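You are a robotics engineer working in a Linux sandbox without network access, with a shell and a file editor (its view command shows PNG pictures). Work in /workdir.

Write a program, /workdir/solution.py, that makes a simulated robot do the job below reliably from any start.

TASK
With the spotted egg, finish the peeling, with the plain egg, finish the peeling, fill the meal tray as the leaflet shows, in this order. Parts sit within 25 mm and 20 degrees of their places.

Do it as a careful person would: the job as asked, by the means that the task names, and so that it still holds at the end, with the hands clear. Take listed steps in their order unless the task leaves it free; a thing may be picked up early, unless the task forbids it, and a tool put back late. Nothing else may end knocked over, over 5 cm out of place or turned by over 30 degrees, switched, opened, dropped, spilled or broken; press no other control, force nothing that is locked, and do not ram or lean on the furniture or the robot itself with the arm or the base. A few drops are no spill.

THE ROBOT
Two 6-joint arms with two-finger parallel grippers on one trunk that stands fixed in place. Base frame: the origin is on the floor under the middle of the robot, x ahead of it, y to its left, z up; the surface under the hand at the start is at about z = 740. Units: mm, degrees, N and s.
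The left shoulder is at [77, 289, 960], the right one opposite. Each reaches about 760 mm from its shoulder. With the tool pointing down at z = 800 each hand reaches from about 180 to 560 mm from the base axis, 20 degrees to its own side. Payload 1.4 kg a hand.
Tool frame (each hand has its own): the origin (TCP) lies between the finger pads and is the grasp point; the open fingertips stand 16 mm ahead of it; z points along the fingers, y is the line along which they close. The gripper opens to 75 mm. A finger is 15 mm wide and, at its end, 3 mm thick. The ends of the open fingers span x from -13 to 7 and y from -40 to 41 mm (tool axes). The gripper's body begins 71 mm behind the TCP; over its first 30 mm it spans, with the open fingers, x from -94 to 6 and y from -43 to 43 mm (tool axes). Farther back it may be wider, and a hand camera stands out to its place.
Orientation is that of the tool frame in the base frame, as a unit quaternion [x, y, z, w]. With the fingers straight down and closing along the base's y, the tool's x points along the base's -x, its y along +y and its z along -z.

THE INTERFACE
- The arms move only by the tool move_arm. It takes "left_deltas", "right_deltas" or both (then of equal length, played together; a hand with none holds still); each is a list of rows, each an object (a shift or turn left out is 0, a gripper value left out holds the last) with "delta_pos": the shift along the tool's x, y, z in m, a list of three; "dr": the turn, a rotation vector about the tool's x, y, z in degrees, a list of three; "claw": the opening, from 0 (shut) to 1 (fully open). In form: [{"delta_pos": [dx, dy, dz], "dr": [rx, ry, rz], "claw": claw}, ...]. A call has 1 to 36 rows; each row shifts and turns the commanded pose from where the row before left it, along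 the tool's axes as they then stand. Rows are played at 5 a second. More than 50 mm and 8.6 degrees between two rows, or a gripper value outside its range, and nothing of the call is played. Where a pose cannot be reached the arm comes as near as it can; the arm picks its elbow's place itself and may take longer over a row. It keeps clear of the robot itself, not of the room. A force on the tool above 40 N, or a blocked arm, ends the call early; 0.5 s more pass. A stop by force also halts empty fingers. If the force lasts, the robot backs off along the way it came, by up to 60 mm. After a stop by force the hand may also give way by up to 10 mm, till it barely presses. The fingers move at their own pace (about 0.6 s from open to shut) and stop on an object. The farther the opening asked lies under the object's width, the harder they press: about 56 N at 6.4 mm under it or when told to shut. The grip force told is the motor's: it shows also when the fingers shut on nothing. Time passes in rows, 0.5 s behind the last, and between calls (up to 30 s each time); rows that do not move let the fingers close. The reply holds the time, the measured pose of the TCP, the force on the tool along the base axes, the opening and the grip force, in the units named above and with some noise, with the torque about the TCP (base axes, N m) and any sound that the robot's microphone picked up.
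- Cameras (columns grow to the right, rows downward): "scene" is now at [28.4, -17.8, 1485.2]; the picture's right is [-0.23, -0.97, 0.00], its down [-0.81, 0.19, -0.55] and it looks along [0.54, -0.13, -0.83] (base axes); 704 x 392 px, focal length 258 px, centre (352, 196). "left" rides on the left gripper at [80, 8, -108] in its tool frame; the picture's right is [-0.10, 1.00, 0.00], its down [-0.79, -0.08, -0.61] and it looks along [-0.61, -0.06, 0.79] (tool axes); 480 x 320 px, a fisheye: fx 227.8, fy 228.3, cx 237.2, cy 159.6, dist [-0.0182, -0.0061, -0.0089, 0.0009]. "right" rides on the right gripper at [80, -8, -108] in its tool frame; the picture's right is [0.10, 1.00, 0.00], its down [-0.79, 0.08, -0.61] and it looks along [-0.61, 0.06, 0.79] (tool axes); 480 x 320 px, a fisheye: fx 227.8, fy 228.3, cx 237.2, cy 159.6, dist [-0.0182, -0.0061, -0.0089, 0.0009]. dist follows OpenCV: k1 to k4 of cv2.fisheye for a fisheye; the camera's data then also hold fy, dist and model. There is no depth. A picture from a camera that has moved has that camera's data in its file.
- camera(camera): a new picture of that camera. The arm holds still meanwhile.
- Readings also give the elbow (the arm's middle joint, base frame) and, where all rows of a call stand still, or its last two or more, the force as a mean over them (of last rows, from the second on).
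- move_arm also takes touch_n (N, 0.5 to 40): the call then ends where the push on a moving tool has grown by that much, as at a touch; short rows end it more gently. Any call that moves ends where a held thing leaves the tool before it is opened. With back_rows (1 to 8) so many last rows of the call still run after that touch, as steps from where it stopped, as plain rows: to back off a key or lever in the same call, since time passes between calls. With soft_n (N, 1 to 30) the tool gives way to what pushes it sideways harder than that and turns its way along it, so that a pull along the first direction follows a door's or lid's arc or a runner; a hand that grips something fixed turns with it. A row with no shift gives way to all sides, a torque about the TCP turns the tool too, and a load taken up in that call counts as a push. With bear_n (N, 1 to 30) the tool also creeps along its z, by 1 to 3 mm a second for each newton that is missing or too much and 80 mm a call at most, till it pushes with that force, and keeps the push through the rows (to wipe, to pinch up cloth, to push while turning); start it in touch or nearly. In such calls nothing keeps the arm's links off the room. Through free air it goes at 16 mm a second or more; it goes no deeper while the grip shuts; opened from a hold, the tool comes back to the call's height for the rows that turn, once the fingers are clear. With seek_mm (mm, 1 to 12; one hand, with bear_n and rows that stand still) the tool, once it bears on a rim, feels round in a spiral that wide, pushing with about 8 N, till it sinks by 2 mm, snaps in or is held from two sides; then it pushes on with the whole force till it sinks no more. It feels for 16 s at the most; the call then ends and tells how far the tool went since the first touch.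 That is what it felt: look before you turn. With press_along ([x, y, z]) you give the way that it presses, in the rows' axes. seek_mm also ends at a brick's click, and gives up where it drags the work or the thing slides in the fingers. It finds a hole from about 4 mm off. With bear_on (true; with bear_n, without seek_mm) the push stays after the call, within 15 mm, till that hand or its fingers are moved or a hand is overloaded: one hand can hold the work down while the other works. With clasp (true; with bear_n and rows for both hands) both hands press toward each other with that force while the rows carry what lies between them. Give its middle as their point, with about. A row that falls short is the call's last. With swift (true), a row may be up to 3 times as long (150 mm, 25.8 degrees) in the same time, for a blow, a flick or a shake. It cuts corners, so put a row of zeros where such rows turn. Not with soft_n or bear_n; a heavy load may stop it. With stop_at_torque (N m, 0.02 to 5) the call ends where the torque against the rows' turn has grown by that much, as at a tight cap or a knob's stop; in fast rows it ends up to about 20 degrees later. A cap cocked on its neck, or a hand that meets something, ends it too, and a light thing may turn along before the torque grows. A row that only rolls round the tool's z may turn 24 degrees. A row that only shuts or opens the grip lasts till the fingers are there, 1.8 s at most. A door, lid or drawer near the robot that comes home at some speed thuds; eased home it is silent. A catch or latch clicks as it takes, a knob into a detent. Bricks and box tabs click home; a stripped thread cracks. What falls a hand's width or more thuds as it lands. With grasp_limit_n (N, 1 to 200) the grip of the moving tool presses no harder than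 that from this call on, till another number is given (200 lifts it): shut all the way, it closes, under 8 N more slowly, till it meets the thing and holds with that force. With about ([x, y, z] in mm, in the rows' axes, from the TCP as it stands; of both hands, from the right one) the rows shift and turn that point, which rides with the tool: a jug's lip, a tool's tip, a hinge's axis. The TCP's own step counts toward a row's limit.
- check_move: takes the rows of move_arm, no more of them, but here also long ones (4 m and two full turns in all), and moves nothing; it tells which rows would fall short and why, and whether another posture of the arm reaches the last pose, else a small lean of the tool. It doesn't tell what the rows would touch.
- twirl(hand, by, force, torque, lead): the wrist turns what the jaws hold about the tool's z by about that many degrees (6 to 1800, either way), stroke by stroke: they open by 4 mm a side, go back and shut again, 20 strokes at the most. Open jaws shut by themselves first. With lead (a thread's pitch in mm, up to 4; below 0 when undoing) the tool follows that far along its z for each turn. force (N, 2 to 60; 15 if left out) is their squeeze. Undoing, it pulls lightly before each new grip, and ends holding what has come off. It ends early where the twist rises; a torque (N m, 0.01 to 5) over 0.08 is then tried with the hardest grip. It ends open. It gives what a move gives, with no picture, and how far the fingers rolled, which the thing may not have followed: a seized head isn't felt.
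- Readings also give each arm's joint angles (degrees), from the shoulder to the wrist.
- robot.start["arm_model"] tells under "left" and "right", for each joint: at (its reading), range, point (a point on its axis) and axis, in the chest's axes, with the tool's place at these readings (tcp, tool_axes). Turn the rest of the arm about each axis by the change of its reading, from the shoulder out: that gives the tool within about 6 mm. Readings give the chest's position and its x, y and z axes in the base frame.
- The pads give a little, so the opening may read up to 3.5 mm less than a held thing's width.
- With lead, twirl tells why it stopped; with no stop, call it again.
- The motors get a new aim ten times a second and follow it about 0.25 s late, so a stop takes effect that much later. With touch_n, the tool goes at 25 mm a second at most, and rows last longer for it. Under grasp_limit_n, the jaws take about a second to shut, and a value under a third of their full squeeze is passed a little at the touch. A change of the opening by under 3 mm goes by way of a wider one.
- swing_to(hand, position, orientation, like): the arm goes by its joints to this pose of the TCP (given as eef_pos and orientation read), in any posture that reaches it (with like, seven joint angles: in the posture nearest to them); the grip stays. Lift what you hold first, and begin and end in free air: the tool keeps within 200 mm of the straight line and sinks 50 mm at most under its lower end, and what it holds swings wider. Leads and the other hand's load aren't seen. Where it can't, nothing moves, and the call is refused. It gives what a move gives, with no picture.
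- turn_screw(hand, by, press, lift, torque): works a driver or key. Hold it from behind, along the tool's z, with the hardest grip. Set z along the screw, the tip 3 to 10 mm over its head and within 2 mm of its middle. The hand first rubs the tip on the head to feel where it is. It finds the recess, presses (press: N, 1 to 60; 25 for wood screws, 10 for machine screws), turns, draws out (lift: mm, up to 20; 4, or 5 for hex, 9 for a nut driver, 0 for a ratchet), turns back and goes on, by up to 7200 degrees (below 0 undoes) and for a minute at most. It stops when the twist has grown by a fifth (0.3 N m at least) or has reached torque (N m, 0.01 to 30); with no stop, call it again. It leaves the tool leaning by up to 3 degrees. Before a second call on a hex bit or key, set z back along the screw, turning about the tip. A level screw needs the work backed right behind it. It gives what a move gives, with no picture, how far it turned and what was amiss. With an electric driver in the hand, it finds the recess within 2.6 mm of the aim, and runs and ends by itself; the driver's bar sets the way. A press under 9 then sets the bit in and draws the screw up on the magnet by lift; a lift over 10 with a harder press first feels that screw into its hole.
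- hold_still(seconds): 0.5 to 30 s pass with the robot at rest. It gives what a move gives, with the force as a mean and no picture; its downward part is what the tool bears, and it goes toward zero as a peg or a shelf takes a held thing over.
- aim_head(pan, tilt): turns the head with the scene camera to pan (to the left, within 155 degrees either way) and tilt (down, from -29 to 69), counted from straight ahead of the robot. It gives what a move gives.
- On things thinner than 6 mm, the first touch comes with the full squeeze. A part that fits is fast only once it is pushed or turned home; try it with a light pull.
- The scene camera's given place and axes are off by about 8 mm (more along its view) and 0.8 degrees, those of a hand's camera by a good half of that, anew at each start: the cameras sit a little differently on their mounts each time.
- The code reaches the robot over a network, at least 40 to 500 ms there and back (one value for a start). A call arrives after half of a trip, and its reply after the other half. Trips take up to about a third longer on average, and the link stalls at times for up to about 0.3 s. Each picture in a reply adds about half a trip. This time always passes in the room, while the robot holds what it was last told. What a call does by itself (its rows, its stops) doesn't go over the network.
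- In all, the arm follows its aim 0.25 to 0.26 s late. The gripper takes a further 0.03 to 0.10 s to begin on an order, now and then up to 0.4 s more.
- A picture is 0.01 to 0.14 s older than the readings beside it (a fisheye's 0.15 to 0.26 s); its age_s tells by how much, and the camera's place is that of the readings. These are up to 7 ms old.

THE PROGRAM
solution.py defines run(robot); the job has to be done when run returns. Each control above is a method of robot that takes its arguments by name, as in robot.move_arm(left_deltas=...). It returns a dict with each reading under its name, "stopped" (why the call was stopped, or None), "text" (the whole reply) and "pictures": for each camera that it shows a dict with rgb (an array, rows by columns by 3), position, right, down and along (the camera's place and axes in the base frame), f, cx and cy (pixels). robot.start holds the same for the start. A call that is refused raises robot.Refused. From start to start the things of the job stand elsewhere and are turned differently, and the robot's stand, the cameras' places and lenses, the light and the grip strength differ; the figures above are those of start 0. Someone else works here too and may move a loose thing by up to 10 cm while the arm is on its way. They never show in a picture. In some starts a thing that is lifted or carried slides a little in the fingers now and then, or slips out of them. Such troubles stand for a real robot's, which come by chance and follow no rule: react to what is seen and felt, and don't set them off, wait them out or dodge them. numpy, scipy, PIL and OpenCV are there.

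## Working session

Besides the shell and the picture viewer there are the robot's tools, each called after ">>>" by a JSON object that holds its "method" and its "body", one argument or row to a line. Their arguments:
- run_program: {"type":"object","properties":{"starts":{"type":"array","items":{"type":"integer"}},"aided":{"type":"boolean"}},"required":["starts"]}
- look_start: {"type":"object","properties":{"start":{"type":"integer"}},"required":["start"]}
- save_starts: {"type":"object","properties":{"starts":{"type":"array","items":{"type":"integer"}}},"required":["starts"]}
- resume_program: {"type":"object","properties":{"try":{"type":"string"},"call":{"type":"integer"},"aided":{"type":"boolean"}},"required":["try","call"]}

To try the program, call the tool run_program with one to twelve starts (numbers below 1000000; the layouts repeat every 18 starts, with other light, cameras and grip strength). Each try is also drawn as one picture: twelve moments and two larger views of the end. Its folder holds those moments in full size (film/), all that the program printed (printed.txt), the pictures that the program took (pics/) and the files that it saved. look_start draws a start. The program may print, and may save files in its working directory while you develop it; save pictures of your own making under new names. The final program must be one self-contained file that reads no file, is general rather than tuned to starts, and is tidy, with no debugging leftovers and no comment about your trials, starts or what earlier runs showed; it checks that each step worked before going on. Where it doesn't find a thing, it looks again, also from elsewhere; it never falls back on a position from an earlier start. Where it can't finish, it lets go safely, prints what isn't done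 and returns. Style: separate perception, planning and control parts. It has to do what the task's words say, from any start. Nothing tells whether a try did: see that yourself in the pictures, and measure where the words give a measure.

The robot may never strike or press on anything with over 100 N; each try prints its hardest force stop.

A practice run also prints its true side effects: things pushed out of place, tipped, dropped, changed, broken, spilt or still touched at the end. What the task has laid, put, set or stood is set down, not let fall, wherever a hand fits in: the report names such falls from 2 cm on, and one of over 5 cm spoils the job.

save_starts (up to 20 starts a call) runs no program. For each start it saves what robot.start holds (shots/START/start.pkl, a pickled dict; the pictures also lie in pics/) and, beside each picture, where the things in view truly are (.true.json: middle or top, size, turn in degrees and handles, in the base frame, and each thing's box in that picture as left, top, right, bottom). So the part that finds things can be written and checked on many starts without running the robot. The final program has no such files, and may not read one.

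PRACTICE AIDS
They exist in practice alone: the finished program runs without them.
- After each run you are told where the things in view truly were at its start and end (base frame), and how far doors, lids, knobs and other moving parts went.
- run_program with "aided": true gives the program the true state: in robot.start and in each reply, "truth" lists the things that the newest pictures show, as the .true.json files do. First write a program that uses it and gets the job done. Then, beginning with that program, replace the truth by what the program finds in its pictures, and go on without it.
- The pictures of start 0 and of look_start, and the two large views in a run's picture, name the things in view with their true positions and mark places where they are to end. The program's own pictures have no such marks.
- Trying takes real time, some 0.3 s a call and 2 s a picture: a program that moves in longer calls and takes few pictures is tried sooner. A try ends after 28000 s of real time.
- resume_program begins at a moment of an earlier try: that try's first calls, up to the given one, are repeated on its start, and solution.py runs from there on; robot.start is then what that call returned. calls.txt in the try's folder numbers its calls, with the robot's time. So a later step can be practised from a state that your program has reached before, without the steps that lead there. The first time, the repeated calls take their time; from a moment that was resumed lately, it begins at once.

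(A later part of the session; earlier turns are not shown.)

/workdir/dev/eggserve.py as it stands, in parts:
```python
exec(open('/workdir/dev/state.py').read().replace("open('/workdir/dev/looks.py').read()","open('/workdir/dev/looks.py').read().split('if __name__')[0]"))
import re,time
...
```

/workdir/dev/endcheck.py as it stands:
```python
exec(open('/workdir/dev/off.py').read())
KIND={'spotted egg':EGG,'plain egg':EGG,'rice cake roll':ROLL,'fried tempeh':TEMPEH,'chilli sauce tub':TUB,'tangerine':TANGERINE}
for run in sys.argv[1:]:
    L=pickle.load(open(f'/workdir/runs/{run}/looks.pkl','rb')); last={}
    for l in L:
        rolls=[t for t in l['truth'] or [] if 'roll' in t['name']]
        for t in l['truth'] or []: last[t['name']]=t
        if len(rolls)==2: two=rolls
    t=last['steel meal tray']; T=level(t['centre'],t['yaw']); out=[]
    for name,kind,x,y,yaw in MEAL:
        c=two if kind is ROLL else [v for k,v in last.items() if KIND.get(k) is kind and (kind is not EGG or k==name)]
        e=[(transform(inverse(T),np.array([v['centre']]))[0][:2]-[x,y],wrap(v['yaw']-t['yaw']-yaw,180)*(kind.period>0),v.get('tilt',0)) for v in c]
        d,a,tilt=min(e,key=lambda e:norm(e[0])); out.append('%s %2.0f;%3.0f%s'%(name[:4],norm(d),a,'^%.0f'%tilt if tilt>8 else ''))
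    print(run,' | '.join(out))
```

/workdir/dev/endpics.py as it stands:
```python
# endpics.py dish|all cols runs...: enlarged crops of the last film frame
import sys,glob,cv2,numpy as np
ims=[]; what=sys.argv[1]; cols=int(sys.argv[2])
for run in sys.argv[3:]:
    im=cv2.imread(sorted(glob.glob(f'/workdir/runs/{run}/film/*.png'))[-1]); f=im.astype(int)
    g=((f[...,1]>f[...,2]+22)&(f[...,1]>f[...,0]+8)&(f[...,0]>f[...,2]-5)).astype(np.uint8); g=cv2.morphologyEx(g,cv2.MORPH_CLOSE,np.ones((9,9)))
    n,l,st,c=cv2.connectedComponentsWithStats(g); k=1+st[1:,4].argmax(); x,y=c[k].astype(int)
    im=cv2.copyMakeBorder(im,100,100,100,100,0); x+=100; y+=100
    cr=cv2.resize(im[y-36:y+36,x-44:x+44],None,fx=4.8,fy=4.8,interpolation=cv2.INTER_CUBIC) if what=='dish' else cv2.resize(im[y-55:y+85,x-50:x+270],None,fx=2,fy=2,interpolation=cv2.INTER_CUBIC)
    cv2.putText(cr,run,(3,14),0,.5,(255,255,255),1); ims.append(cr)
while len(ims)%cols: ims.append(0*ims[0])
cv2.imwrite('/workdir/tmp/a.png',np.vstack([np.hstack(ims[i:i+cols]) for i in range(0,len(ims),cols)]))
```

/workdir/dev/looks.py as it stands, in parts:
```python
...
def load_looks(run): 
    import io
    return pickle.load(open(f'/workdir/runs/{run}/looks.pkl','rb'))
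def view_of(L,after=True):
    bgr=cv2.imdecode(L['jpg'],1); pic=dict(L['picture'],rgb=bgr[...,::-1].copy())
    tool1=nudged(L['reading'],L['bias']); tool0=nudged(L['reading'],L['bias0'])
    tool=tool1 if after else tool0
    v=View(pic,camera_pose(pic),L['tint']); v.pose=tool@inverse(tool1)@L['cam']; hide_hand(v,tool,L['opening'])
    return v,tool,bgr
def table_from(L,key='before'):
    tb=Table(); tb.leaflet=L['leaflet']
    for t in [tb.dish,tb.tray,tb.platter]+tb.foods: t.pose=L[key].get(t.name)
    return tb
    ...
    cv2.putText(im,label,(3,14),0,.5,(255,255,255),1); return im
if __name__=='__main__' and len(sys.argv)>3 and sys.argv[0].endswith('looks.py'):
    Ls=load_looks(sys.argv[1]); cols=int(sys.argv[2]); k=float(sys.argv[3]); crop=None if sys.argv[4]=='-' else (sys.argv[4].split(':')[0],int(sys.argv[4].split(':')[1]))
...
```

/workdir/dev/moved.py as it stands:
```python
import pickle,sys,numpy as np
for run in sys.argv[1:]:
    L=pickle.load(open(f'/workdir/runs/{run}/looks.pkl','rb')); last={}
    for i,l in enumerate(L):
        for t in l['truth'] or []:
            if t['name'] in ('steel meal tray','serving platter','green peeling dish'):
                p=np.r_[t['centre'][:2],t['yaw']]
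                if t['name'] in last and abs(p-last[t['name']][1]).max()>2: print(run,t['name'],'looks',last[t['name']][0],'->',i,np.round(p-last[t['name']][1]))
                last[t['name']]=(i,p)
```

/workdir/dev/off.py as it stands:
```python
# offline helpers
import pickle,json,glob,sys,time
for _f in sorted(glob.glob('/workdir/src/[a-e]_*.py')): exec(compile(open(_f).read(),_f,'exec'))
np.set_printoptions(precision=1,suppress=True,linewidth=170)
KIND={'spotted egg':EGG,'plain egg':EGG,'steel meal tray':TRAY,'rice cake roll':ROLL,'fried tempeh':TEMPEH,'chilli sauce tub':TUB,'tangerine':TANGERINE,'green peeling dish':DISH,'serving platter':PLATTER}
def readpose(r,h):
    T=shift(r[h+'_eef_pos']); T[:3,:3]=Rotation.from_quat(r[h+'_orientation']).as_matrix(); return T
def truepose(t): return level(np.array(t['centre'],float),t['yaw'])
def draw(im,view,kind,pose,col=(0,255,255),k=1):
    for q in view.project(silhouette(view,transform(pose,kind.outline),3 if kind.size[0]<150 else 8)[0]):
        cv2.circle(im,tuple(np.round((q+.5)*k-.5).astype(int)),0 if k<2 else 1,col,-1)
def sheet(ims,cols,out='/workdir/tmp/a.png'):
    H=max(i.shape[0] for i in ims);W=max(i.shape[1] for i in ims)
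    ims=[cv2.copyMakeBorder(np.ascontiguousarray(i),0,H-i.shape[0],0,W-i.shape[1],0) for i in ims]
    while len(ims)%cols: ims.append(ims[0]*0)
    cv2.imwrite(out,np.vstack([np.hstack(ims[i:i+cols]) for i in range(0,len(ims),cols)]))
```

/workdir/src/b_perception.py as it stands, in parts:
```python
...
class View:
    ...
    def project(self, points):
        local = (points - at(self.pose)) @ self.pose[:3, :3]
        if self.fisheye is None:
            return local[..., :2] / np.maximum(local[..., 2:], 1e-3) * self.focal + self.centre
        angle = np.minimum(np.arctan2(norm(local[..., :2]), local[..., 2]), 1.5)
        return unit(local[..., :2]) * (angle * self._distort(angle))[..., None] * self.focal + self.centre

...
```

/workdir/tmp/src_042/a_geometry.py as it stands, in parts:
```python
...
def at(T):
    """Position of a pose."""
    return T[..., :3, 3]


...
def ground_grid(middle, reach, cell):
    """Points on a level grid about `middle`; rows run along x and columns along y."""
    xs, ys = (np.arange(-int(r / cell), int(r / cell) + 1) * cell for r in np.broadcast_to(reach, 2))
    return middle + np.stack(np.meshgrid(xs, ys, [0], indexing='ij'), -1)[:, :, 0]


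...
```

```bash
cd /workdir; python dev/endcheck.py $(cd runs; ls -d 043_*); python dev/moved.py $(cd runs; ls -d 043_*); python dev/endpics.py dish 3 $(cd runs; ls -d 043_*)
```

```text
043_start42 spot  3;  0 | plai  6;  8^26 | firs  5; -4 | seco  6; -1^36 | temp 11;  0 | tub  2;  0 | tang  5; -0
043_start43 spot  6;  1 | plai  5;  3^26 | firs  2;  0 | seco  2;  0^108 | temp  2;  0 | tub  2; -0 | tang  5;  0
043_start44 spot  3;  1^13 | plai  5;  0^21 | firs  1;  0 | seco  2;  1 | temp  1;  1 | tub  5; -0 | tang  9; -0
043_start45 spot  8;  3 | plai  1; -4^13 | firs  3; -1 | seco  6;  1 | temp  3;  0 | tub  2;  0 | tang  2; -0
043_start47 spot  7;  1 | plai  3; -4^26 | firs  4;  0 | seco  3; -4^36 | temp  5;  0 | tub  2; -0 | tang  3; -0
043_start48 spot  9; 11^13 | plai  5;  8^40 | firs  9;  3 | seco  8;  0^72 | temp  3;  0 | tub  2; -0 | tang  5;  0
043_start49 spot  2; -1^39 | plai  3; -3^13 | firs  5;  0 | seco  4;  0 | temp  4;  0 | tub  2; -0 | tang  4; -0
043_start50 spot  8; -7^90 | plai  4;  1^141 | firs  1;  1 | seco  1;  1^144 | temp  5;  1 | tub  3; -0 | tang  2; -0
043_start53 spot 10; -2^26 | plai 10; -1^26 | firs  2;  1 | seco 12;  3^36 | temp  2;  2 | tub  3;  0 | tang  2; -0
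043_start54 spot  8; -5^26 | plai  5; -5^90 | firs  2; -3 | seco  8; -4^36 | temp  1; -1 | tub  1; -0 | tang  4;  0
043_start56 spot  8;  3^13 | plai  9;  7^26 | firs  1;  3 | seco 12; -1 | temp  4;  0 | tub  6;  0 | tang  6; -0
043_start58 spot  7;  2^26 | plai  7; -1^64 | firs  1;  0 | seco  3;  0^36 | temp  6;  0 | tub  4;  0 | tang  3; -0
043_start42 green peeling dish looks 10 -> 11 [ 4. -1.  0.]
043_start42 green peeling dish looks 34 -> 35 [1. 5. 1.]
043_start42 green peeling dish looks 41 -> 42 [3. 0. 0.]
043_start42 serving platter looks 64 -> 65 [18. -2.  0.]
043_start43 green peeling dish looks 21 -> 22 [ 8. -7.  1.]
043_start43 steel meal tray looks 33 -> 34 [ 69. -20.   0.]
043_start44 green peeling dish looks 14 -> 15 [-3. -1.  1.]
043_start44 green peeling dish looks 19 -> 20 [ 7. -4.  0.]
043_start44 green peeling dish looks 27 -> 28 [ 3.  2. -1.]
043_start44 green peeling dish looks 32 -> 33 [-3.  0. -1.]
043_start45 green peeling dish looks 15 -> 16 [-4.  0.  1.]
043_start47 serving platter looks 49 -> 50 [14.  1.  0.]
043_start48 green peeling dish looks 14 -> 15 [-4.  1.  1.]
043_start48 green peeling dish looks 29 -> 30 [-3.  0. -1.]
043_start49 green peeling dish looks 14 -> 15 [-3.  1.  0.]
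043_start50 green peeling dish looks 9 -> 10 [ 3.  0. -1.]
043_start53 green peeling dish looks 10 -> 11 [ 4.  1. -1.]
043_start53 steel meal tray looks 44 -> 45 [-3.  3.  1.]
043_start53 steel meal tray looks 54 -> 55 [ 0. -3. -1.]
043_start53 steel meal tray looks 61 -> 62 [-22.   0.  -2.]
043_start54 green peeling dish looks 4 -> 5 [ 3. -2.  0.]
043_start54 green peeling dish looks 36 -> 37 [-5.  0. -2.]
043_start58 serving platter looks 51 -> 52 [18. -1.  0.]
```

View /workdir/tmp/a.png

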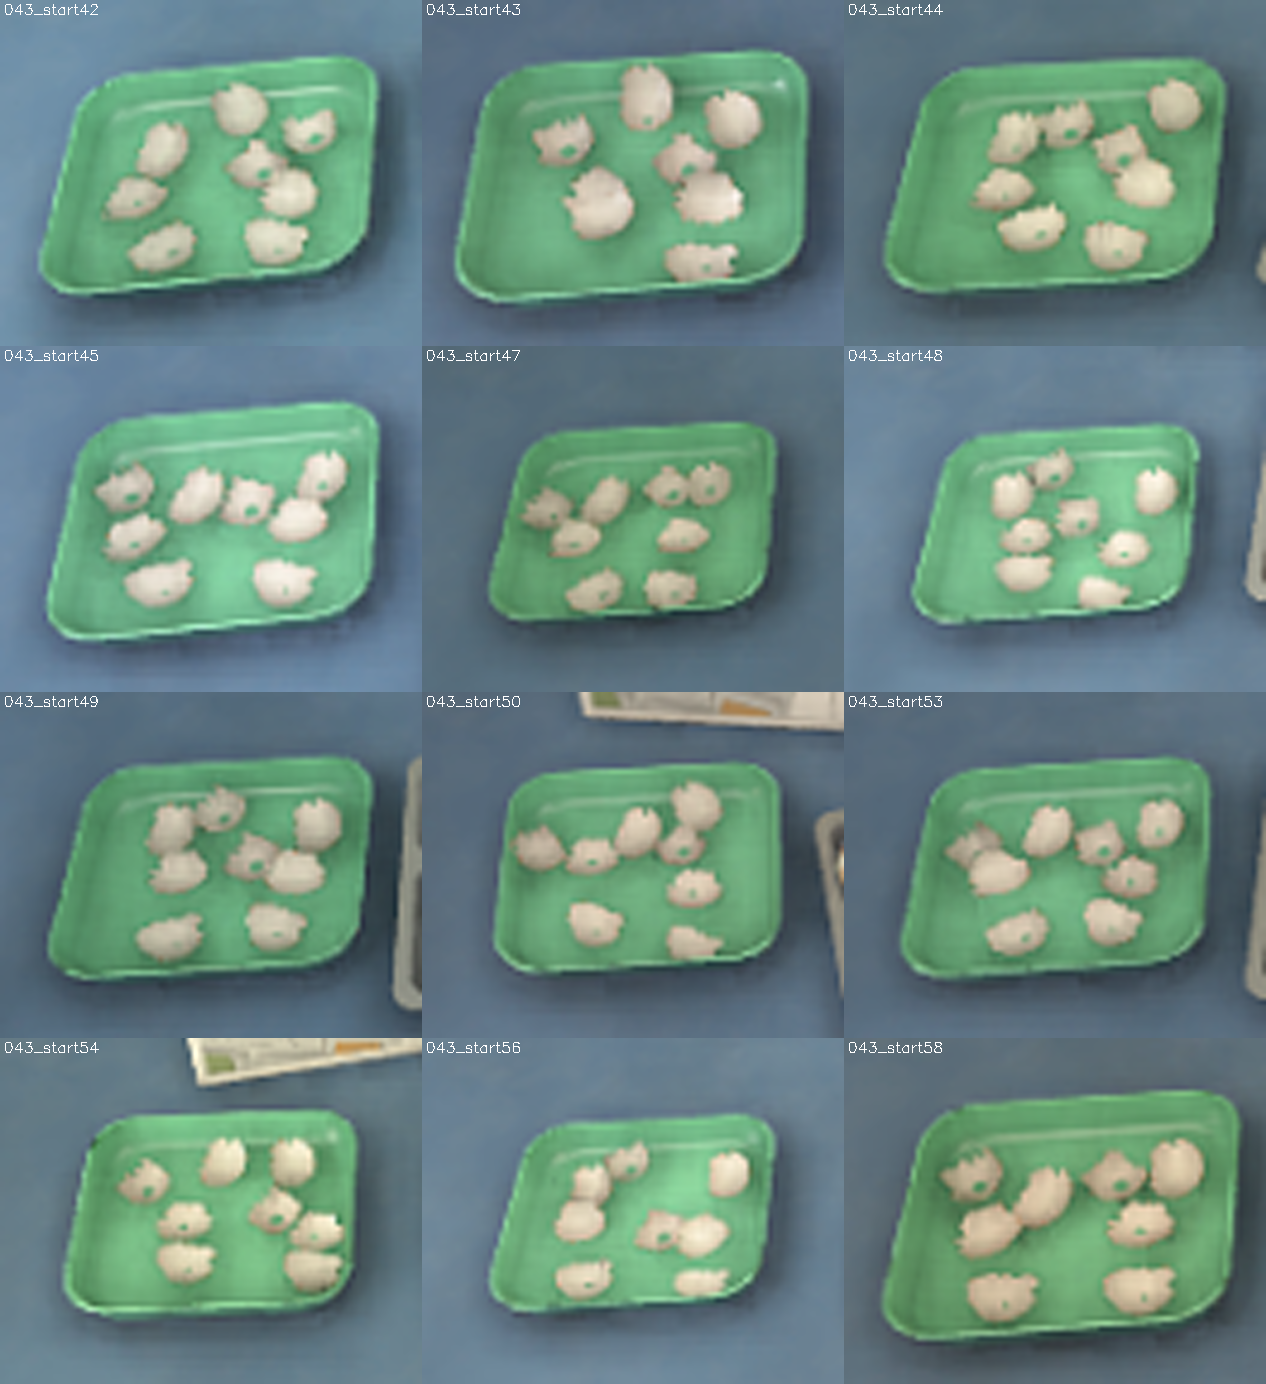

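```bash
cd /workdir && grep -vE "area|plan cpu0.0" runs/043_start43/trace.txt | awk '/PEELED plain/{f=1} f{print} /SERVED second/{f=0}' | sed 's/bias \[[^]]*\] //' | cut -c1-190; cat > tmp/t4.py <<'EOF'
exec(open('/workdir/dev/looks.py').read().split("if __name__")[0])
ims=[]
for run,ids in (('043_start43',[int(a) for a in sys.argv[1:]]),):
    Ls=load_looks(run)
    for i in ids:
        L=Ls[i]; v,tool,bgr=view_of(L); tb=table_from(L,'after')
        g=ground_grid(at(tb.dish.pose)-5*Z,(110,115),.72)[::-1,::-1]; p=v.project(g).astype(np.float32)
        im=cv2.remap(bgr,p[...,0],p[...,1],cv2.INTER_CUBIC); cv2.putText(im,'%s:%d'%(run,i),(2,12),0,.45,(255,255,255),1); ims.append(im)
sheet(ims,4)
EOF
```

```text
251 t393 PEELED plain egg True
254 t401 look#34 l[387, -31, 869](r465 c0 l14 t0) by [-2.9  0.5 -0.3] tray(-1,3,0;4) cpu1.5
254 t401 plan cpu0.7 34.8 l[503, 278, 773](r443 c32 l29 t0) -> l[574, -137, 774](r674 c-123 l-26 t21) gap4
257 t408 look#35 l[504, 277, 829](r444 c32 l28 t0) by [ 1.9 -0.1  0.5] dish(2,3,0;4) spot(4,2,-1;7)~-17 plai(10,1,-1;4)~21 cpu0.8
260 t413 look#36 l[523, 268, 830](r464 c33 l0 t10) by [-2.2  0.3 -0.6] dish(2,2,0;5) spot(-1,-0,-1;10)~-23 plai(7,-1,-1;4)~21 cpu0.6
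263 t419 look#37 l[500, 282, 828](r440 c34 l45 t-9) by [ 3.1 -0.1  0.6] dish(3,2,0;3) spot(8,2,-1;11)~-20 plai(10,-1,-1;3)~21 cpu0.7
267 t426 look#38 l[526, 268, 831](r467 c36 l0 t10) by [-2.1  0.1 -0.5] dish(3,2,0;5) spot(-1,-0,-1;14)~-24 plai(7,-1,-1;4)~21 cpu0.7
270 t432 look#39 l[502, 283, 825](r442 c38 l10 t-8) by [1.3 0.  0.8] dish(3,4,0;5) spot(2,2,-1;17)~-17 plai(10,1,-1;3)~21 cpu0.8
274 t439 look#40 l[520, 274, 802](r461 c42 l0 t8) by [-1.2 -0.1 -0.6] dish(3,2,0;5) spot(1,1,-1;13)~-19 plai(8,-1,-1;3)~21 cpu0.7
277 t443 down l[515, 274, 779](r455 c42 l-1 t10) miss [ 0.4 -1.3  4.4  0.1  0.1  0.2]
281 t449 grip 8 l[515, 276, 777](r456 c41 l0 t9) opening 49.2 force 5.6
286 t464 look#41 l[576, -131, 816](r672 c-120 l-16 t25) by [-4.4 -0.1  0.1] tray(-2,-9,0;4) plat(12,1,0;4) tub(2,4,0;0) held spot(1,-0,-2;23)~25 same cpu0.9
289 t467 look#42 l[570, -146, 812](r677 c-121 l-17 t27) by [-1.4  0.5  0.2] tray(-4,-7,0;4) plat(8,4,0;4) tub(-0,5,0;0) held spot(0,1,-1;21)~25 [-0.4  0.5 -1.2  0.7 -5.  -0.6] cpu0.8
295 t477 let go 58.7
297 t478 look#43 l[560, -125, 844](r656 c-124 l-24 t31) by [-0.   0.2 -0.1] tray(-2,-2,0;4) spot(1,4,-0;-4)~7 tub(2,11,0;0) cpu1.6
297 t478 plan cpu1.4 8.1 r[569, -158, 775](r528 c55 l5 t-19) -> r[571, -144, 774](r534 c76 l-8 t-29) gap9
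302 t496 look#44 r[548, -153, 837](r510 c53 l6 t-23) by [ 4.6  0.  -3.2] tray(3,-5,0;-0) plat(1,-3,0;-0) spot(3,-3,-0;-1)~9 tub(2,-4,0;0) cpu1.1
307 t502 look#45 r[561, -162, 801](r519 c58 l4 t-19) by [ 0.1 -0.   0.1] tray(3,-6,0;-0) plat(-1,-5,0;-1) spot(1,-6,-0;-1)~9 tub(2,-6,0;0) cpu1.3
309 t506 down r[568, -168, 776](r524 c59 l4 t-19) miss [-0.8 -0.1  1.3 -0.2  0.1 -0.1]
311 t510 grip 8 r[570, -167, 776](r527 c58 l5 t-20) opening 43.8 force 10.8
315 t514 look#46 r[570, -155, 815](r530 c71 l-4 t-24) by [-0.2  0.1 -0.2] tray(4,-4,0;-0) tub(3,-4,0;0) held spot(2,-5,2;-2)~22 [ 0.8  0.8 -1.3  1.5 -2.8  1.9] cpu0.6
322 t525 let go 58.9
324 t526 look#47 r[550, -151, 829](r511 c73 l-8 t-25) by [-1.2  0.  -0. ] tray(4,-5,0;-0) plat(1,-4,0;-0) spot(2,-4,0;0)~21 tub(3,-5,0;0) cpu1.3
324 t526 SERVED spotted egg [4.5 3.9 1.3]
324 t526 plan cpu1.3 7.9 l[510, 180, 775](r465 c12 l11 t0) -> l[516, -148, 772](r639 c39 l42 t-8) gap8
328 t540 look#48 l[509, 183, 833](r463 c12 l10 t0) by [0.  0.3 0.1] dish(-7,-1,0;5) plai(-1,-3,0;9)~21 cpu0.5
333 t545 look#49 l[501, 177, 803](r457 c19 l10 t0) by [-0.2  0.7  0.1] dish(-8,1,0;5) plai(-1,-3,0;6)~22 cpu0.5
334 t548 down l[502, 178, 776](r458 c19 l11 t0) miss [ 0.8 -0.5  1.   0.5 -0.1 -0. ]
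336 t555 grip 8 l[499, 178, 772](r455 c19 l10 t0) opening 55.6 force 4.3
340 t563 look#50 l[516, -145, 822](r637 c39 l40 t-8) by [-0.9 -0.1  0.3] tray(-5,-9,0;3) plat(6,1,0;3) held plai(-4,-7,-1;1)~28 same cpu0.8
346 t574 let go 61.0
348 t575 look#51 l[515, -146, 823](r636 c45 l41 t-11) by [-0.4 -0.1 -0. ] plat(4,2,0;4) plai(2,-4,0;6)~30 cpu0.7
348 t575 SERVED plain egg [ 7.4 -1.3  6.1]
348 t575 plan cpu3.0 5.9 r[309, -268, 767](r250 c-85 l17 t0) -> r[525, -73, 770](r517 c-27 l17 t0) gap9
352 t590 look#52 r[309, -268, 826](r250 c-85 l16 t0) by [ 3.1 -0.1  0.3] plat(-3,0,0;-0) firs(1,-0,-0;-0) cpu0.6
356 t596 look#53 r[312, -272, 796](r253 c-84 l17 t0) by [0.6 0.  0.2] plat(-4,-1,0;-0) firs(1,-1,-0;-0) cpu0.4
360 t601 down r[313, -274, 767](r253 c-84 l17 t0) miss [ 2.8  0.1  0.5 -0.1 -0.4 -0. ]
363 t605 grip 15 r[309, -274, 765](r250 c-84 l16 t0) opening 36.7 force 11.6
367 t614 look#54 r[524, -74, 816](r516 c-27 l16 t0) by [-2.1 -0.4 -0.1] tray(1,-2,0;-1) plai(-1,-3,0;-2)~28 held firs(-1,-2,1;1) [ 1.9  0.3 -2.9 -0.1  0.4 -0.6] cpu1.0
373 t624 let go 44.2
375 t625 look#55 r[532, -68, 822](r525 c-32 l18 t0) by [-0.3  0.2  0.1] tray(0,-2,0;-1) firs(-0,-2,-1;-0) plai(-1,-3,0;-3)~29 cpu1.3
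375 t625 SERVED first roll [-1.8  2.5 -0.4]
375 t625 plan cpu0.2 None
375 t625 plan cpu7.7 5.2 r[688, -41, 766](r679 c91 l29 t0) -> r[534, -24, 769](r548 c-35 l29 t0) gap9
375 t625 relay cpu8.7 840
375 t625 plan cpu0.1 None
378 t638 look#56 r[604, -68, 849](r591 c0 l39 t0) by [ 2.4 -0.   0. ] seco(8,-3,-0;1) cpu0.8
378 t638 plan cpu0.2 None
378 t638 plan cpu8.0 5.7 l[687, -43, 766](r714 c143 l29 t0) -> l[534, -24, 769](r574 c28 l29 t0) gap9
378 t638 relay cpu8.9 840
378 t638 plan cpu0.1 None
378 t638 plan cpu1.3 20.2 r[692, -52, 780](r679 c93 l18 t-41) -> r[399, 100, 772](r524 c64 l18 t-27) gap18
381 t656 look#57 r[647, -73, 831](r629 c93 l18 t-41) by [0.8 0.1 0.5] tray(7,-6,0;-0) seco(7,-3,-0;-0) firs(2,-2,-1;-0) tub(5,-6,0;0) spot(3,-4,0;-3)~18 cpu1.5
385 t662 look#58 r[669, -65, 817](r653 c93 l27 t-42) by [ 1.  0. -0.] seco(6,-1,-0;-0) firs(-12,6,-1;-1) cpu2.1
387 t668 down r[694, -54, 787](r680 c92 l27 t-42) miss [ 3.1 -1.6  7.2  0.2 -0.5  0.1]
388 t670 rested r[697, -52, 781](r683 c92 l28 t-42) miss [ 5.6 -0.1  1.1  0.6 -0.7  0. ] aim [ -5.6   0.1 -23.9]
392 t676 scooped r[706, -48, 774](r693 c92 l27 t-46) miss [15.3  3.9 -5.7  1.7 -4.   0.3] aim [-15.3  -3.9 -28.9] 41.6
394 t678 grip 30 r[706, -48, 771](r693 c93 l27 t-46) opening 34.9 force 26.4
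395 t682    >> ['stopped in row 11 (right hand): the held thing left the tool; the commanded pose is now the measured one']
395 t682 SETBACK the right arm stopped: stopped in row 11 (right hand): the held thing left the tool; the commanded pose is now the measured one
396 t683    >> ['stopped in row 1 (right hand): the held thing left the tool; the commanded pose is now the measured one']
396 t683 SETBACK the right arm stopped: stopped in row 1 (right hand): the held thing left the tool; the commanded pose is now the measured one
401 t691 let go 10.2
403 t692 look#59 r[646, -74, 875](r628 c93 l27 t-45) by [ 1.6  0.  -0. ] seco(8,2,-0;-1) firs(-1,-0,-1;0) tub(6,-5,0;0) spot(3,-3,0;-3)~18 cpu1.6
403 t692 plan cpu0.1 None
403 t692 plan cpu11.0 7.4 r[747, -4, 766](r748 c-113 l23 t0) -> r[530, -26, 770](r544 c-31 l23 t0) gap9
403 t692 relay cpu11.9 840
403 t692 plan cpu0.1 None
403 t692 plan cpu1.2 5.9 l[756, 13, 781](r752 c99 l0 t-68) -> l[708, 0, 781](r713 c102 l0 t-68) gap0
407 t722 look#60 l[757, 15, 845](r753 c99 l0 t-68) by [1.2 0.  0. ] seco(-0,-1,-0;1) cpu0.1
411 t732 drew [-36.8  -9.5   0. ] [-0.4  3.2 -2.2] [-33.3  -5.1   1.2]
413 t733 look#61 l[717, 4, 827](r720 c105 l-3 t-71) by [-0.6  0.   0. ] seco(0,-0,-0;2) cpu0.2
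413 t733 DRAWN second roll True [719.2 -27.5 757.5] 93.32846217177172
413 t733 plan cpu0.1 None
413 t733 plan cpu9.8 7.4 r[718, -10, 766](r719 c-110 l23 t0) -> r[530, -26, 770](r544 c-31 l23 t0) gap9
413 t733 relay cpu10.7 840
413 t733 plan cpu0.1 None
413 t733 plan cpu1.2 18.4 l[716, -5, 781](r723 c-61 l43 t47) -> l[645, 61, 772](r632 c-24 l43 t31) gap18
417 t759 look#62 l[657, -8, 842](r671 c-59 l42 t47) by [ 1.8  0.2 -0.1] tray(3,-2,0;2) seco(0,1,-0;2) cpu0.9
421 t764 look#63 l[687, -7, 811](r697 c-60 l38 t47) by [-0.5  0.  -0. ] seco(0,2,-0;3) cpu0.2
423 t768 down l[716, -4, 781](r723 c-61 l37 t47) miss [ 0.1 -0.2 -0.1  0.1 -0.2  0.3]
424 t770 rested l[727, -9, 779](r734 c-60 l40 t49) miss [10.6 -5.4 -1.7 -1.3 -3.  -0.3] aim [-10.6   5.4 -28.4]
428 t779 scooped l[729, -11, 769](r737 c-60 l40 t51) miss [ 12.9  -6.9 -12.4  -1.6  -4.3  -0.8] aim [-12.9   6.9 -28.6] 41.9
430 t781 grip 30 l[729, -9, 766](r736 c-60 l40 t51) opening 34.8 force 26.3
435 t790 look#64 l[640, 56, 812](r629 c-5 l36 t31) by [-0.  0.  0.] held seco(-5,-1,2;4) [-0.8 -0.1 -5.7  0.3  1.9  0.6] cpu0.2
441 t800 let go 50.0
443 t800 look#65 l[637, 18, 827](r642 c1 l42 t32) by [ 0.7 -0.  -0. ] seco(-1,-1,-0;3) cpu0.2
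443 t800 plan cpu0.5 None
443 t800 plan cpu8.7 7.3 l[662, 60, 766](r647 c-4 l23 t0) -> l[518, -19, 770](r558 c35 l23 t0) gap9
443 t800 relay cpu9.3 840
443 t800 plan cpu0.2 12.5 l[649, 65, 765](r634 c-3 l35 t10) -> l[369, 83, 765](r378 c29 l34 t1) gap9
446 t814 look#66 l[641, 57, 821](r629 c-3 l34 t10) by [ 1.3  0.  -0. ] seco(2,1,-0;4) cpu0.2
451 t818 look#67 l[650, 62, 795](r635 c-3 l34 t9) by [ 0.2 -0.  -0. ] seco(3,0,-0;4) cpu0.2
452 t821 down l[655, 65, 774](r639 c-3 l35 t9) miss [ 2.5 -1.   8.9 -0.2 -0.3 -0.1]
455 t825 grip 15 l[652, 66, 762](r636 c-3 l35 t10) opening 36.0 force 13.8
460 t834 look#68 l[367, 85, 811](r374 c28 l34 t1) by [-3.9 -0.4 -0.4] tray(7,4,0;4) dish(-12,4,0;4) held seco(2,-5,-3;4) [-0.5 -0.  -0.3  0.3 -1.6 -0.6] cpu0.7
466 t843 let go 51.5
468 t844 look#69 l[374, 80, 826](r383 c29 l34 t2) by [2.5 0.1 0.2] tray(7,4,0;4) dish(-14,2,0;4) seco(-1,-5,-0;4) cpu0.7
468 t844 plan cpu3.3 8.0 l[381, 79, 766](r389 c27 l23 t0) -> l[520, -13, 770](r555 c36 l23 t0) gap9
471 t850 look#70 l[381, 80, 826](r389 c27 l23 t0) by [ 0.4  0.2 -0.1] tray(10,6,0;4) dish(-12,10,0;4) seco(0,-3,-0;5) cpu0.7
474 t856 look#71 l[382, 80, 793](r390 c27 l22 t0) by [-0.1  0.  -0.1] tray(10,6,0;4) dish(-10,11,0;4) seco(0,-4,-0;4) cpu0.6
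475 t859 down l[384, 80, 768](r391 c27 l23 t0) miss [ 1.5 -0.3  1.3 -0.2 -0.1  0. ]
478 t863 grip 15 l[381, 81, 765](r388 c27 l22 t0) opening 37.0 force 11.9
482 t869 look#72 l[520, -8, 818](r553 c36 l21 t0) by [-0.9  0.2  0.4] tray(7,-6,0;4) firs(5,-2,-1;4) held seco(1,-2,-2;4) [ 0.8  0.1  1.4 -0.3 -1.4  0.5] cpu0.9
489 t880 let go 44.5
491 t881 look#73 l[523, -27, 830](r567 c34 l21 t0) by [-0.6  0.2 -0. ] tray(3,-8,0;4) seco(-1,-5,-1;4) firs(2,-5,-1;3) cpu1.3
491 t881 SERVED second roll [-0.   1.9  0.2]
```

```bash
cd /workdir && python tmp/t4.py 15 33 35 36 39 40 48 49
```

```text
(no output)
```

View /workdir/tmp/a.png

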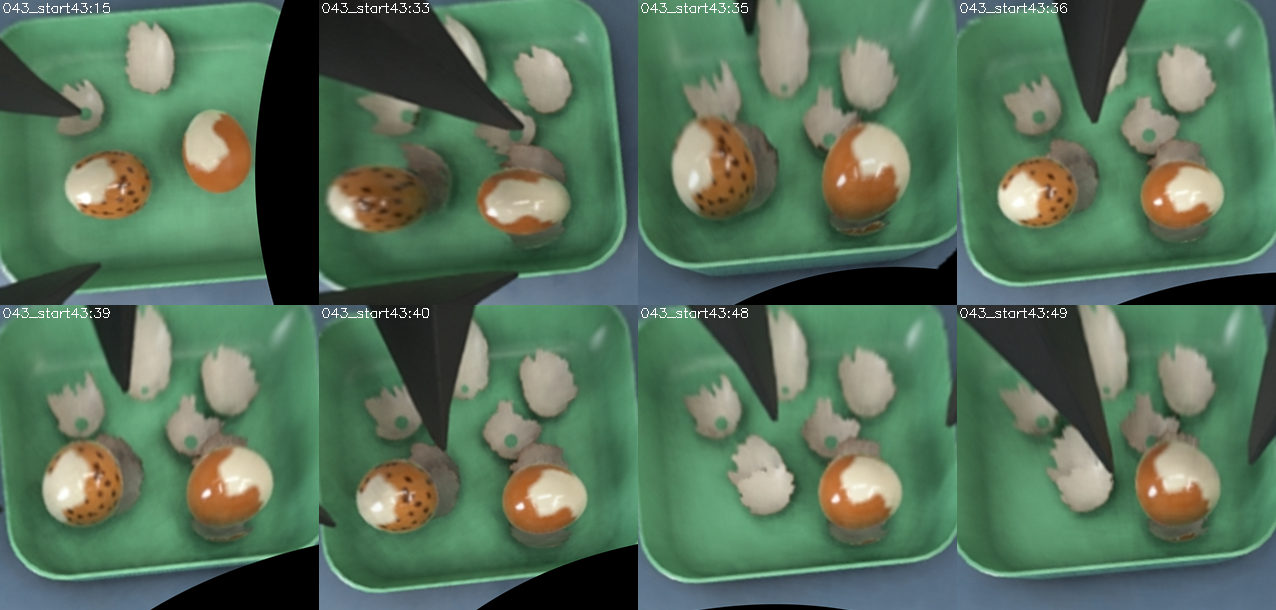

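```bash
cd /workdir && for s in 42 50 53 48; do echo == $s; grep -vE "area|plan cpu0.0" runs/043_start$s/trace.txt | grep -B5 -A7 SETBACK | sed 's/bias \[[^]]*\] //' | cut -c1-180; done
```

```text
== 42
585 t945 let go 64.4
587 t946 look#85 l[619, 133, 822](r583 c2 l30 t0) by [-0.6 -0.   0. ] tray(0,-4,0;1) tang(-1,-4,-0;0) tub(-1,-3,0;0) cpu0.8
587 t946 SERVED tangerine [ -4.4  -1.9 -16.9]
590 t950 look#86 l[404, 101, 884](r397 c0 l15 t0) by [-2.2  0.4 -0.6] tray(-2,0,0;1) spot(-2,-1,0;-3)~19 plai(-2,-0,0;-6)~24 cpu1.2
593 t954 look#87 l[446, 62, 877](r453 c0 l24 t0) by [0.8 0.1 0.1] tray(-2,-1,0;1) spot(-2,-3,0;-2)~19 plai(-2,-2,0;-6)~24 seco(1,-2,-1;1) MISSING first roll cpu1.9
593 t954 SETBACK the first roll is not where it was expected
596 t959 let go 84.8
600 t970 look#88 r[467, 1, 882](r506 c0 l15 t0) by [ 0.1 -0.1 -0.4] tray(-4,5,0;-0) firs(-2,7,-1;-1) seco(-2,7,-1;0) spot(-3,8,0;6)~20 plai(-3,9,0;-3)~14 cpu1.6
604 t984 look#89 l[545, 74, 850](r535 c0 l39 t0) by [ 1.2 -0.1  0.3] tray(-1,-4,0;1) temp(-2,-4,0;-1) tub(-2,-4,0;0) tang(-3,-3,-0;0) cpu1.1
605 t990 end pics 91 cpu 162
== 50
483 t819 look#73 r[448, -182, 817](r405 c80 l-2 t2) by [ 0.1  0.  -0. ] tray(-0,3,0;1) temp(2,5,0;-1) cpu0.8
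483 t819 SERVED tempeh [ -1.6  -1.8 178.7]
483 t819 plan cpu1.0 3.1 r[256, -347, 769](r201 c87 l0 t0) -> r[543, -110, 772](r519 c-104 l-1 t0) gap9
486 t825 look#74 r[258, -348, 826](r203 c87 l-1 t0) by [1.7 0.  0. ] tub(1,-1,0;0) cpu0.1
490 t828 look#75 r[261, -343, 799](r205 c85 l0 t0) by [ 0. -0.  0.] MISSING tub cpu0.2
490 t828 SETBACK the tub is not where it was expected
495 t835 let go 76.2
496 t839    >> ["right hand out of reach, approached as far as the arm can: row 17 (row 17: the arm would meet the robot's body; short by 2.0 mm and 5.0 degrees)"]
499 t842 survey cpu0.1 tub(-3,-3,0;0) leaflet [691.8  29.1  -7.2]
500 t845    >> ["right hand out of reach, approached as far as the arm can: row 7 (row 7: the arm would meet the robot's body; short by 29.0 mm and 6.0 degrees)"]
503 t848 survey cpu0.1 leaflet [691.8  29.1  -7.2]
505 t850 survey cpu0.1 leaflet [691.8  29.1  -7.2]
507 t851 survey cpu0.1 leaflet [691.8  29.1  -7.2]
== 53
293 t491 look#41 l[522, 203, 801](r471 c-37 l16 t-10) by [0.9 0.  0.2] dish(3,2,0;-1) tray(-1,4,0;-1) plai(3,-0,-1;-3)~-27 cpu0.9
295 t495 down l[522, 200, 777](r472 c-36 l17 t-10) miss [ 2.7  1.5  3.1 -0.3 -0.3 -0.1]
299 t501 grip 8 l[518, 198, 773](r469 c-36 l16 t-10) opening 53.8 force 6.4
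304 t514 look#42 l[604, -4, 832](r623 c106 l-13 t-26) by [ 3.1  0.2 -0.7] tray(15,-3,0;-0) held plai(21,-7,8;2)~-24 [ 1.  -0.1 -0.5 -1.7 -0.  -0.3] cpu0.7
307 t518 look#43 l[615, -7, 813](r634 c111 l-16 t-25) by [-7.3  0.4  1.2] tray(25,-8,0;-0) held plai(24,-9,0;1)~-25 [ 1.2 -1.4 -2.2 -1.1 -0.5  1.2] cpu0.5
307 t518 SETBACK no room to set the plain egg down
312 t523 look#44 l[612, -6, 823](r631 c111 l-15 t-24) by [-2.7  0.1  0. ] tray(37,-12,0;-0) seco(37,-12,-0;-1) held plai(36,-13,2;1)~-26 [-0.1 -0.1 -0.5 -0.3 -0.8  0.4] cpu0.7
316 t536 look#45 l[528, 185, 821](r482 c85 l28 t-9) by [ 2.  -0.1 -0.7] dish(5,1,0;-1) held plai(5,5,-1;-21)~-6 [-0.1 -1.  -1.3 -1.4  1.8 -0.7] cpu0.3
321 t545 let go 64.5
323 t546 look#46 l[523, 188, 827](r476 c83 l30 t-10) by [ 1.7 -0.4  0.9] dish(3,2,0;-1) plai(5,8,-3;-5)~20 cpu0.4
323 t546 plan cpu3.5 None
323 t546 plan cpu21.2 7.4 l[533, 185, 772](r486 c31 l41 t10) -> l[626, -17, 772](r648 c25 l43 t-20) gap9
323 t546 relay cpu22.4 10800
== 48
226 t366 look#33 l[514, 338, 826](r455 c-4 l29 t-19) by [-1.2  0.3 -0.5] dish(-4,1,0;-2) spot(2,-1,-2;1)~-27 cpu0.7
231 t375 look#34 l[511, 319, 798](r451 c-2 l22 t-10) by [-1.5 -0.6 -0.2] dish(-5,-1,0;-2) spot(2,-1,-2;2)~-30 plai(-4,2,-1;-8)~6 cpu0.8
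232 t378 down l[513, 315, 779](r453 c-2 l23 t-10) miss [ 1.   0.8  5.4 -0.4 -0.5 -0.1]
237 t383 grip 8 l[512, 314, 773](r452 c-2 l23 t-9) opening 53.7 force 8.1
241 t393 look#35 l[648, -53, 815](r686 c39 l43 t-22) by [-2.8  0.9  0.3] tray(-1,-3,0;-1) seco(-1,-7,-0;0) held spot(1,-4,-2;-2)~-25 [ 0.1  0.4  2.1  0.4 -2.7  1.6] cpu1.7
241 t393 SETBACK no room to set the spotted egg down
245 t398 look#36 l[646, -51, 811](r683 c39 l42 t-21) by [-0. -0. -0.] held spot(3,-2,-1;-1)~-23 [-0.2  0.5  0.8  0.3 -8.2  0.9] cpu1.9
248 t409 look#37 l[539, 229, 824](r484 c25 l7 t-8) by [0.4 0.5 0.3] dish(-2,1,0;-2) plai(-2,2,-1;-5)~9 held spot(1,1,-3;3)~-34 [ 0.2 -1.1 -2.8  0.8  9.6 -0.4] cpu2.1
256 t422 let go 69.2
258 t422 look#38 l[539, 231, 835](r483 c26 l6 t-5) by [ 0.3 -0.3 -0. ] dish(-2,0,0;-2) tray(-6,2,0;-2) spot(-2,0,0;-0)~-29 plai(-2,1,-1;-2)~13 cpu1.3
258 t422 plan cpu5.0 36.8 l[532, 235, 775](r476 c23 l-1 t-9) -> l[645, -48, 771](r681 c35 l44 t-18) gap9
261 t431 look#39 l[530, 244, 831](r473 c22 l0 t-10) by [ 0.6 -0.  -0. ] dish(-3,1,0;-2) spot(-3,0,0;-1)~-29 plai(-3,1,-1;-2)~13 cpu0.7
266 t441 look#40 l[527, 238, 800](r470 c22 l10 t-9) by [ 0.4 -0.1  0.1] dish(-2,-2,0;-2) spot(-1,-2,0;-1)~-30 plai(-2,-1,-1;-2)~13 cpu0.8
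--
314 t522 let go 68.6
316 t523 look#47 l[608, -52, 846](r651 c24 l43 t-3) by [-0.2  0.   0. ] tray(0,-1,0;-1) plai(-0,-2,-0;-6)~32 cpu1.3
316 t523 SERVED plain egg [-3.9  0.6  3.4]
316 t523 plan cpu1.4 14.0 r[577, -403, 764](r526 c1 l41 t0) -> r[600, 33, 768](r634 c-45 l41 t14) gap9
320 t537 look#48 r[576, -402, 826](r526 c1 l38 t-1) by [ 4.2 -0.7  2.5] plat(13,-2,0;1) seco(6,3,-0;5) MISSING first roll cpu1.3
320 t537 SETBACK the first roll is not where it was expected
323 t542 let go 85.1
326 t544 look#49 r[569, -401, 874](r519 c0 l15 t0) by [-5.3  0.7 -0.3] plat(-0,-3,0;1) firs(3,-3,-0;1) temp(-1,-1,0;2) cpu1.2
326 t544 plan cpu2.1 13.6 r[575, -431, 764](r531 c7 l41 t0) -> r[600, 34, 768](r634 c-46 l41 t7) gap9
329 t550 look#50 r[575, -431, 814](r531 c7 l40 t0) by [-2.9  0.   0. ] firs(2,-5,-0;0) cpu0.5
334 t556 look#51 r[573, -434, 797](r530 c7 l40 t0) by [-0.9  0.  -0. ] firs(1,-3,-0;-0) cpu0.8
336 t560 down r[572, -432, 766](r528 c7 l40 t0) miss [-0.3 -0.3  1.3 -0.1  0.1  0.2]
338 t564 grip 15 r[572, -432, 764](r529 c7 l41 t0) opening 36.6 force 13.0
--
388 t667 look#59 l[296, -108, 819](r471 c6 l29 t-10) by [-2.4  0.  -0. ] seco(-5,-9,-0;-2) tub(-3,-9,0;0) cpu0.2
392 t673 look#60 l[289, -128, 795](r485 c5 l29 t-10) by [ 0.4  0.  -0. ] seco(-5,-9,-0;-2) tub(-2,-9,0;0) cpu0.2
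393 t675 down l[286, -132, 766](r487 c5 l29 t-9) miss [ 0.4 -1.1  0.1 -0.2 -0.2 -0.1]
395 t678 grip 15 l[285, -131, 764](r486 c5 l28 t-9) opening 36.0 force 12.3
398 t684    >> ['stopped in row 9 (left hand): the held thing left the tool; the commanded pose is now the measured one']
398 t684 SETBACK the left arm stopped: stopped in row 9 (left hand): the held thing left the tool; the commanded pose is now the measured one
402 t689 let go 10.1
404 t690 look#61 l[318, -116, 849](r489 c6 l27 t-9) by [ 0.1 -0.  -0. ] seco(-3,-10,-0;-2) tub(-3,-7,0;0) cpu0.5
404 t690 plan cpu2.5 8.9 l[259, -89, 766](r437 c-10 l29 t0) -> l[614, 86, 769](r593 c16 l29 t0) gap9
407 t696 look#62 l[257, -89, 819](r435 c-10 l29 t0) by [-1. -0.  0.] seco(-4,-10,-0;-2) tub(-3,-11,0;0) cpu0.2
410 t700 look#63 l[258, -90, 798](r437 c-11 l29 t0) by [1. 0. 0.] seco(-4,-9,-0;-1) tub(-3,-10,0;0) cpu0.2
413 t706 down l[258, -91, 767](r438 c-10 l28 t0) miss [ 0.5 -2.4  1.4 -0.   0.1  0.3]
416 t710 grip 15 l[258, -89, 765](r436 c-10 l28 t0) opening 37.1 force 13.5
```

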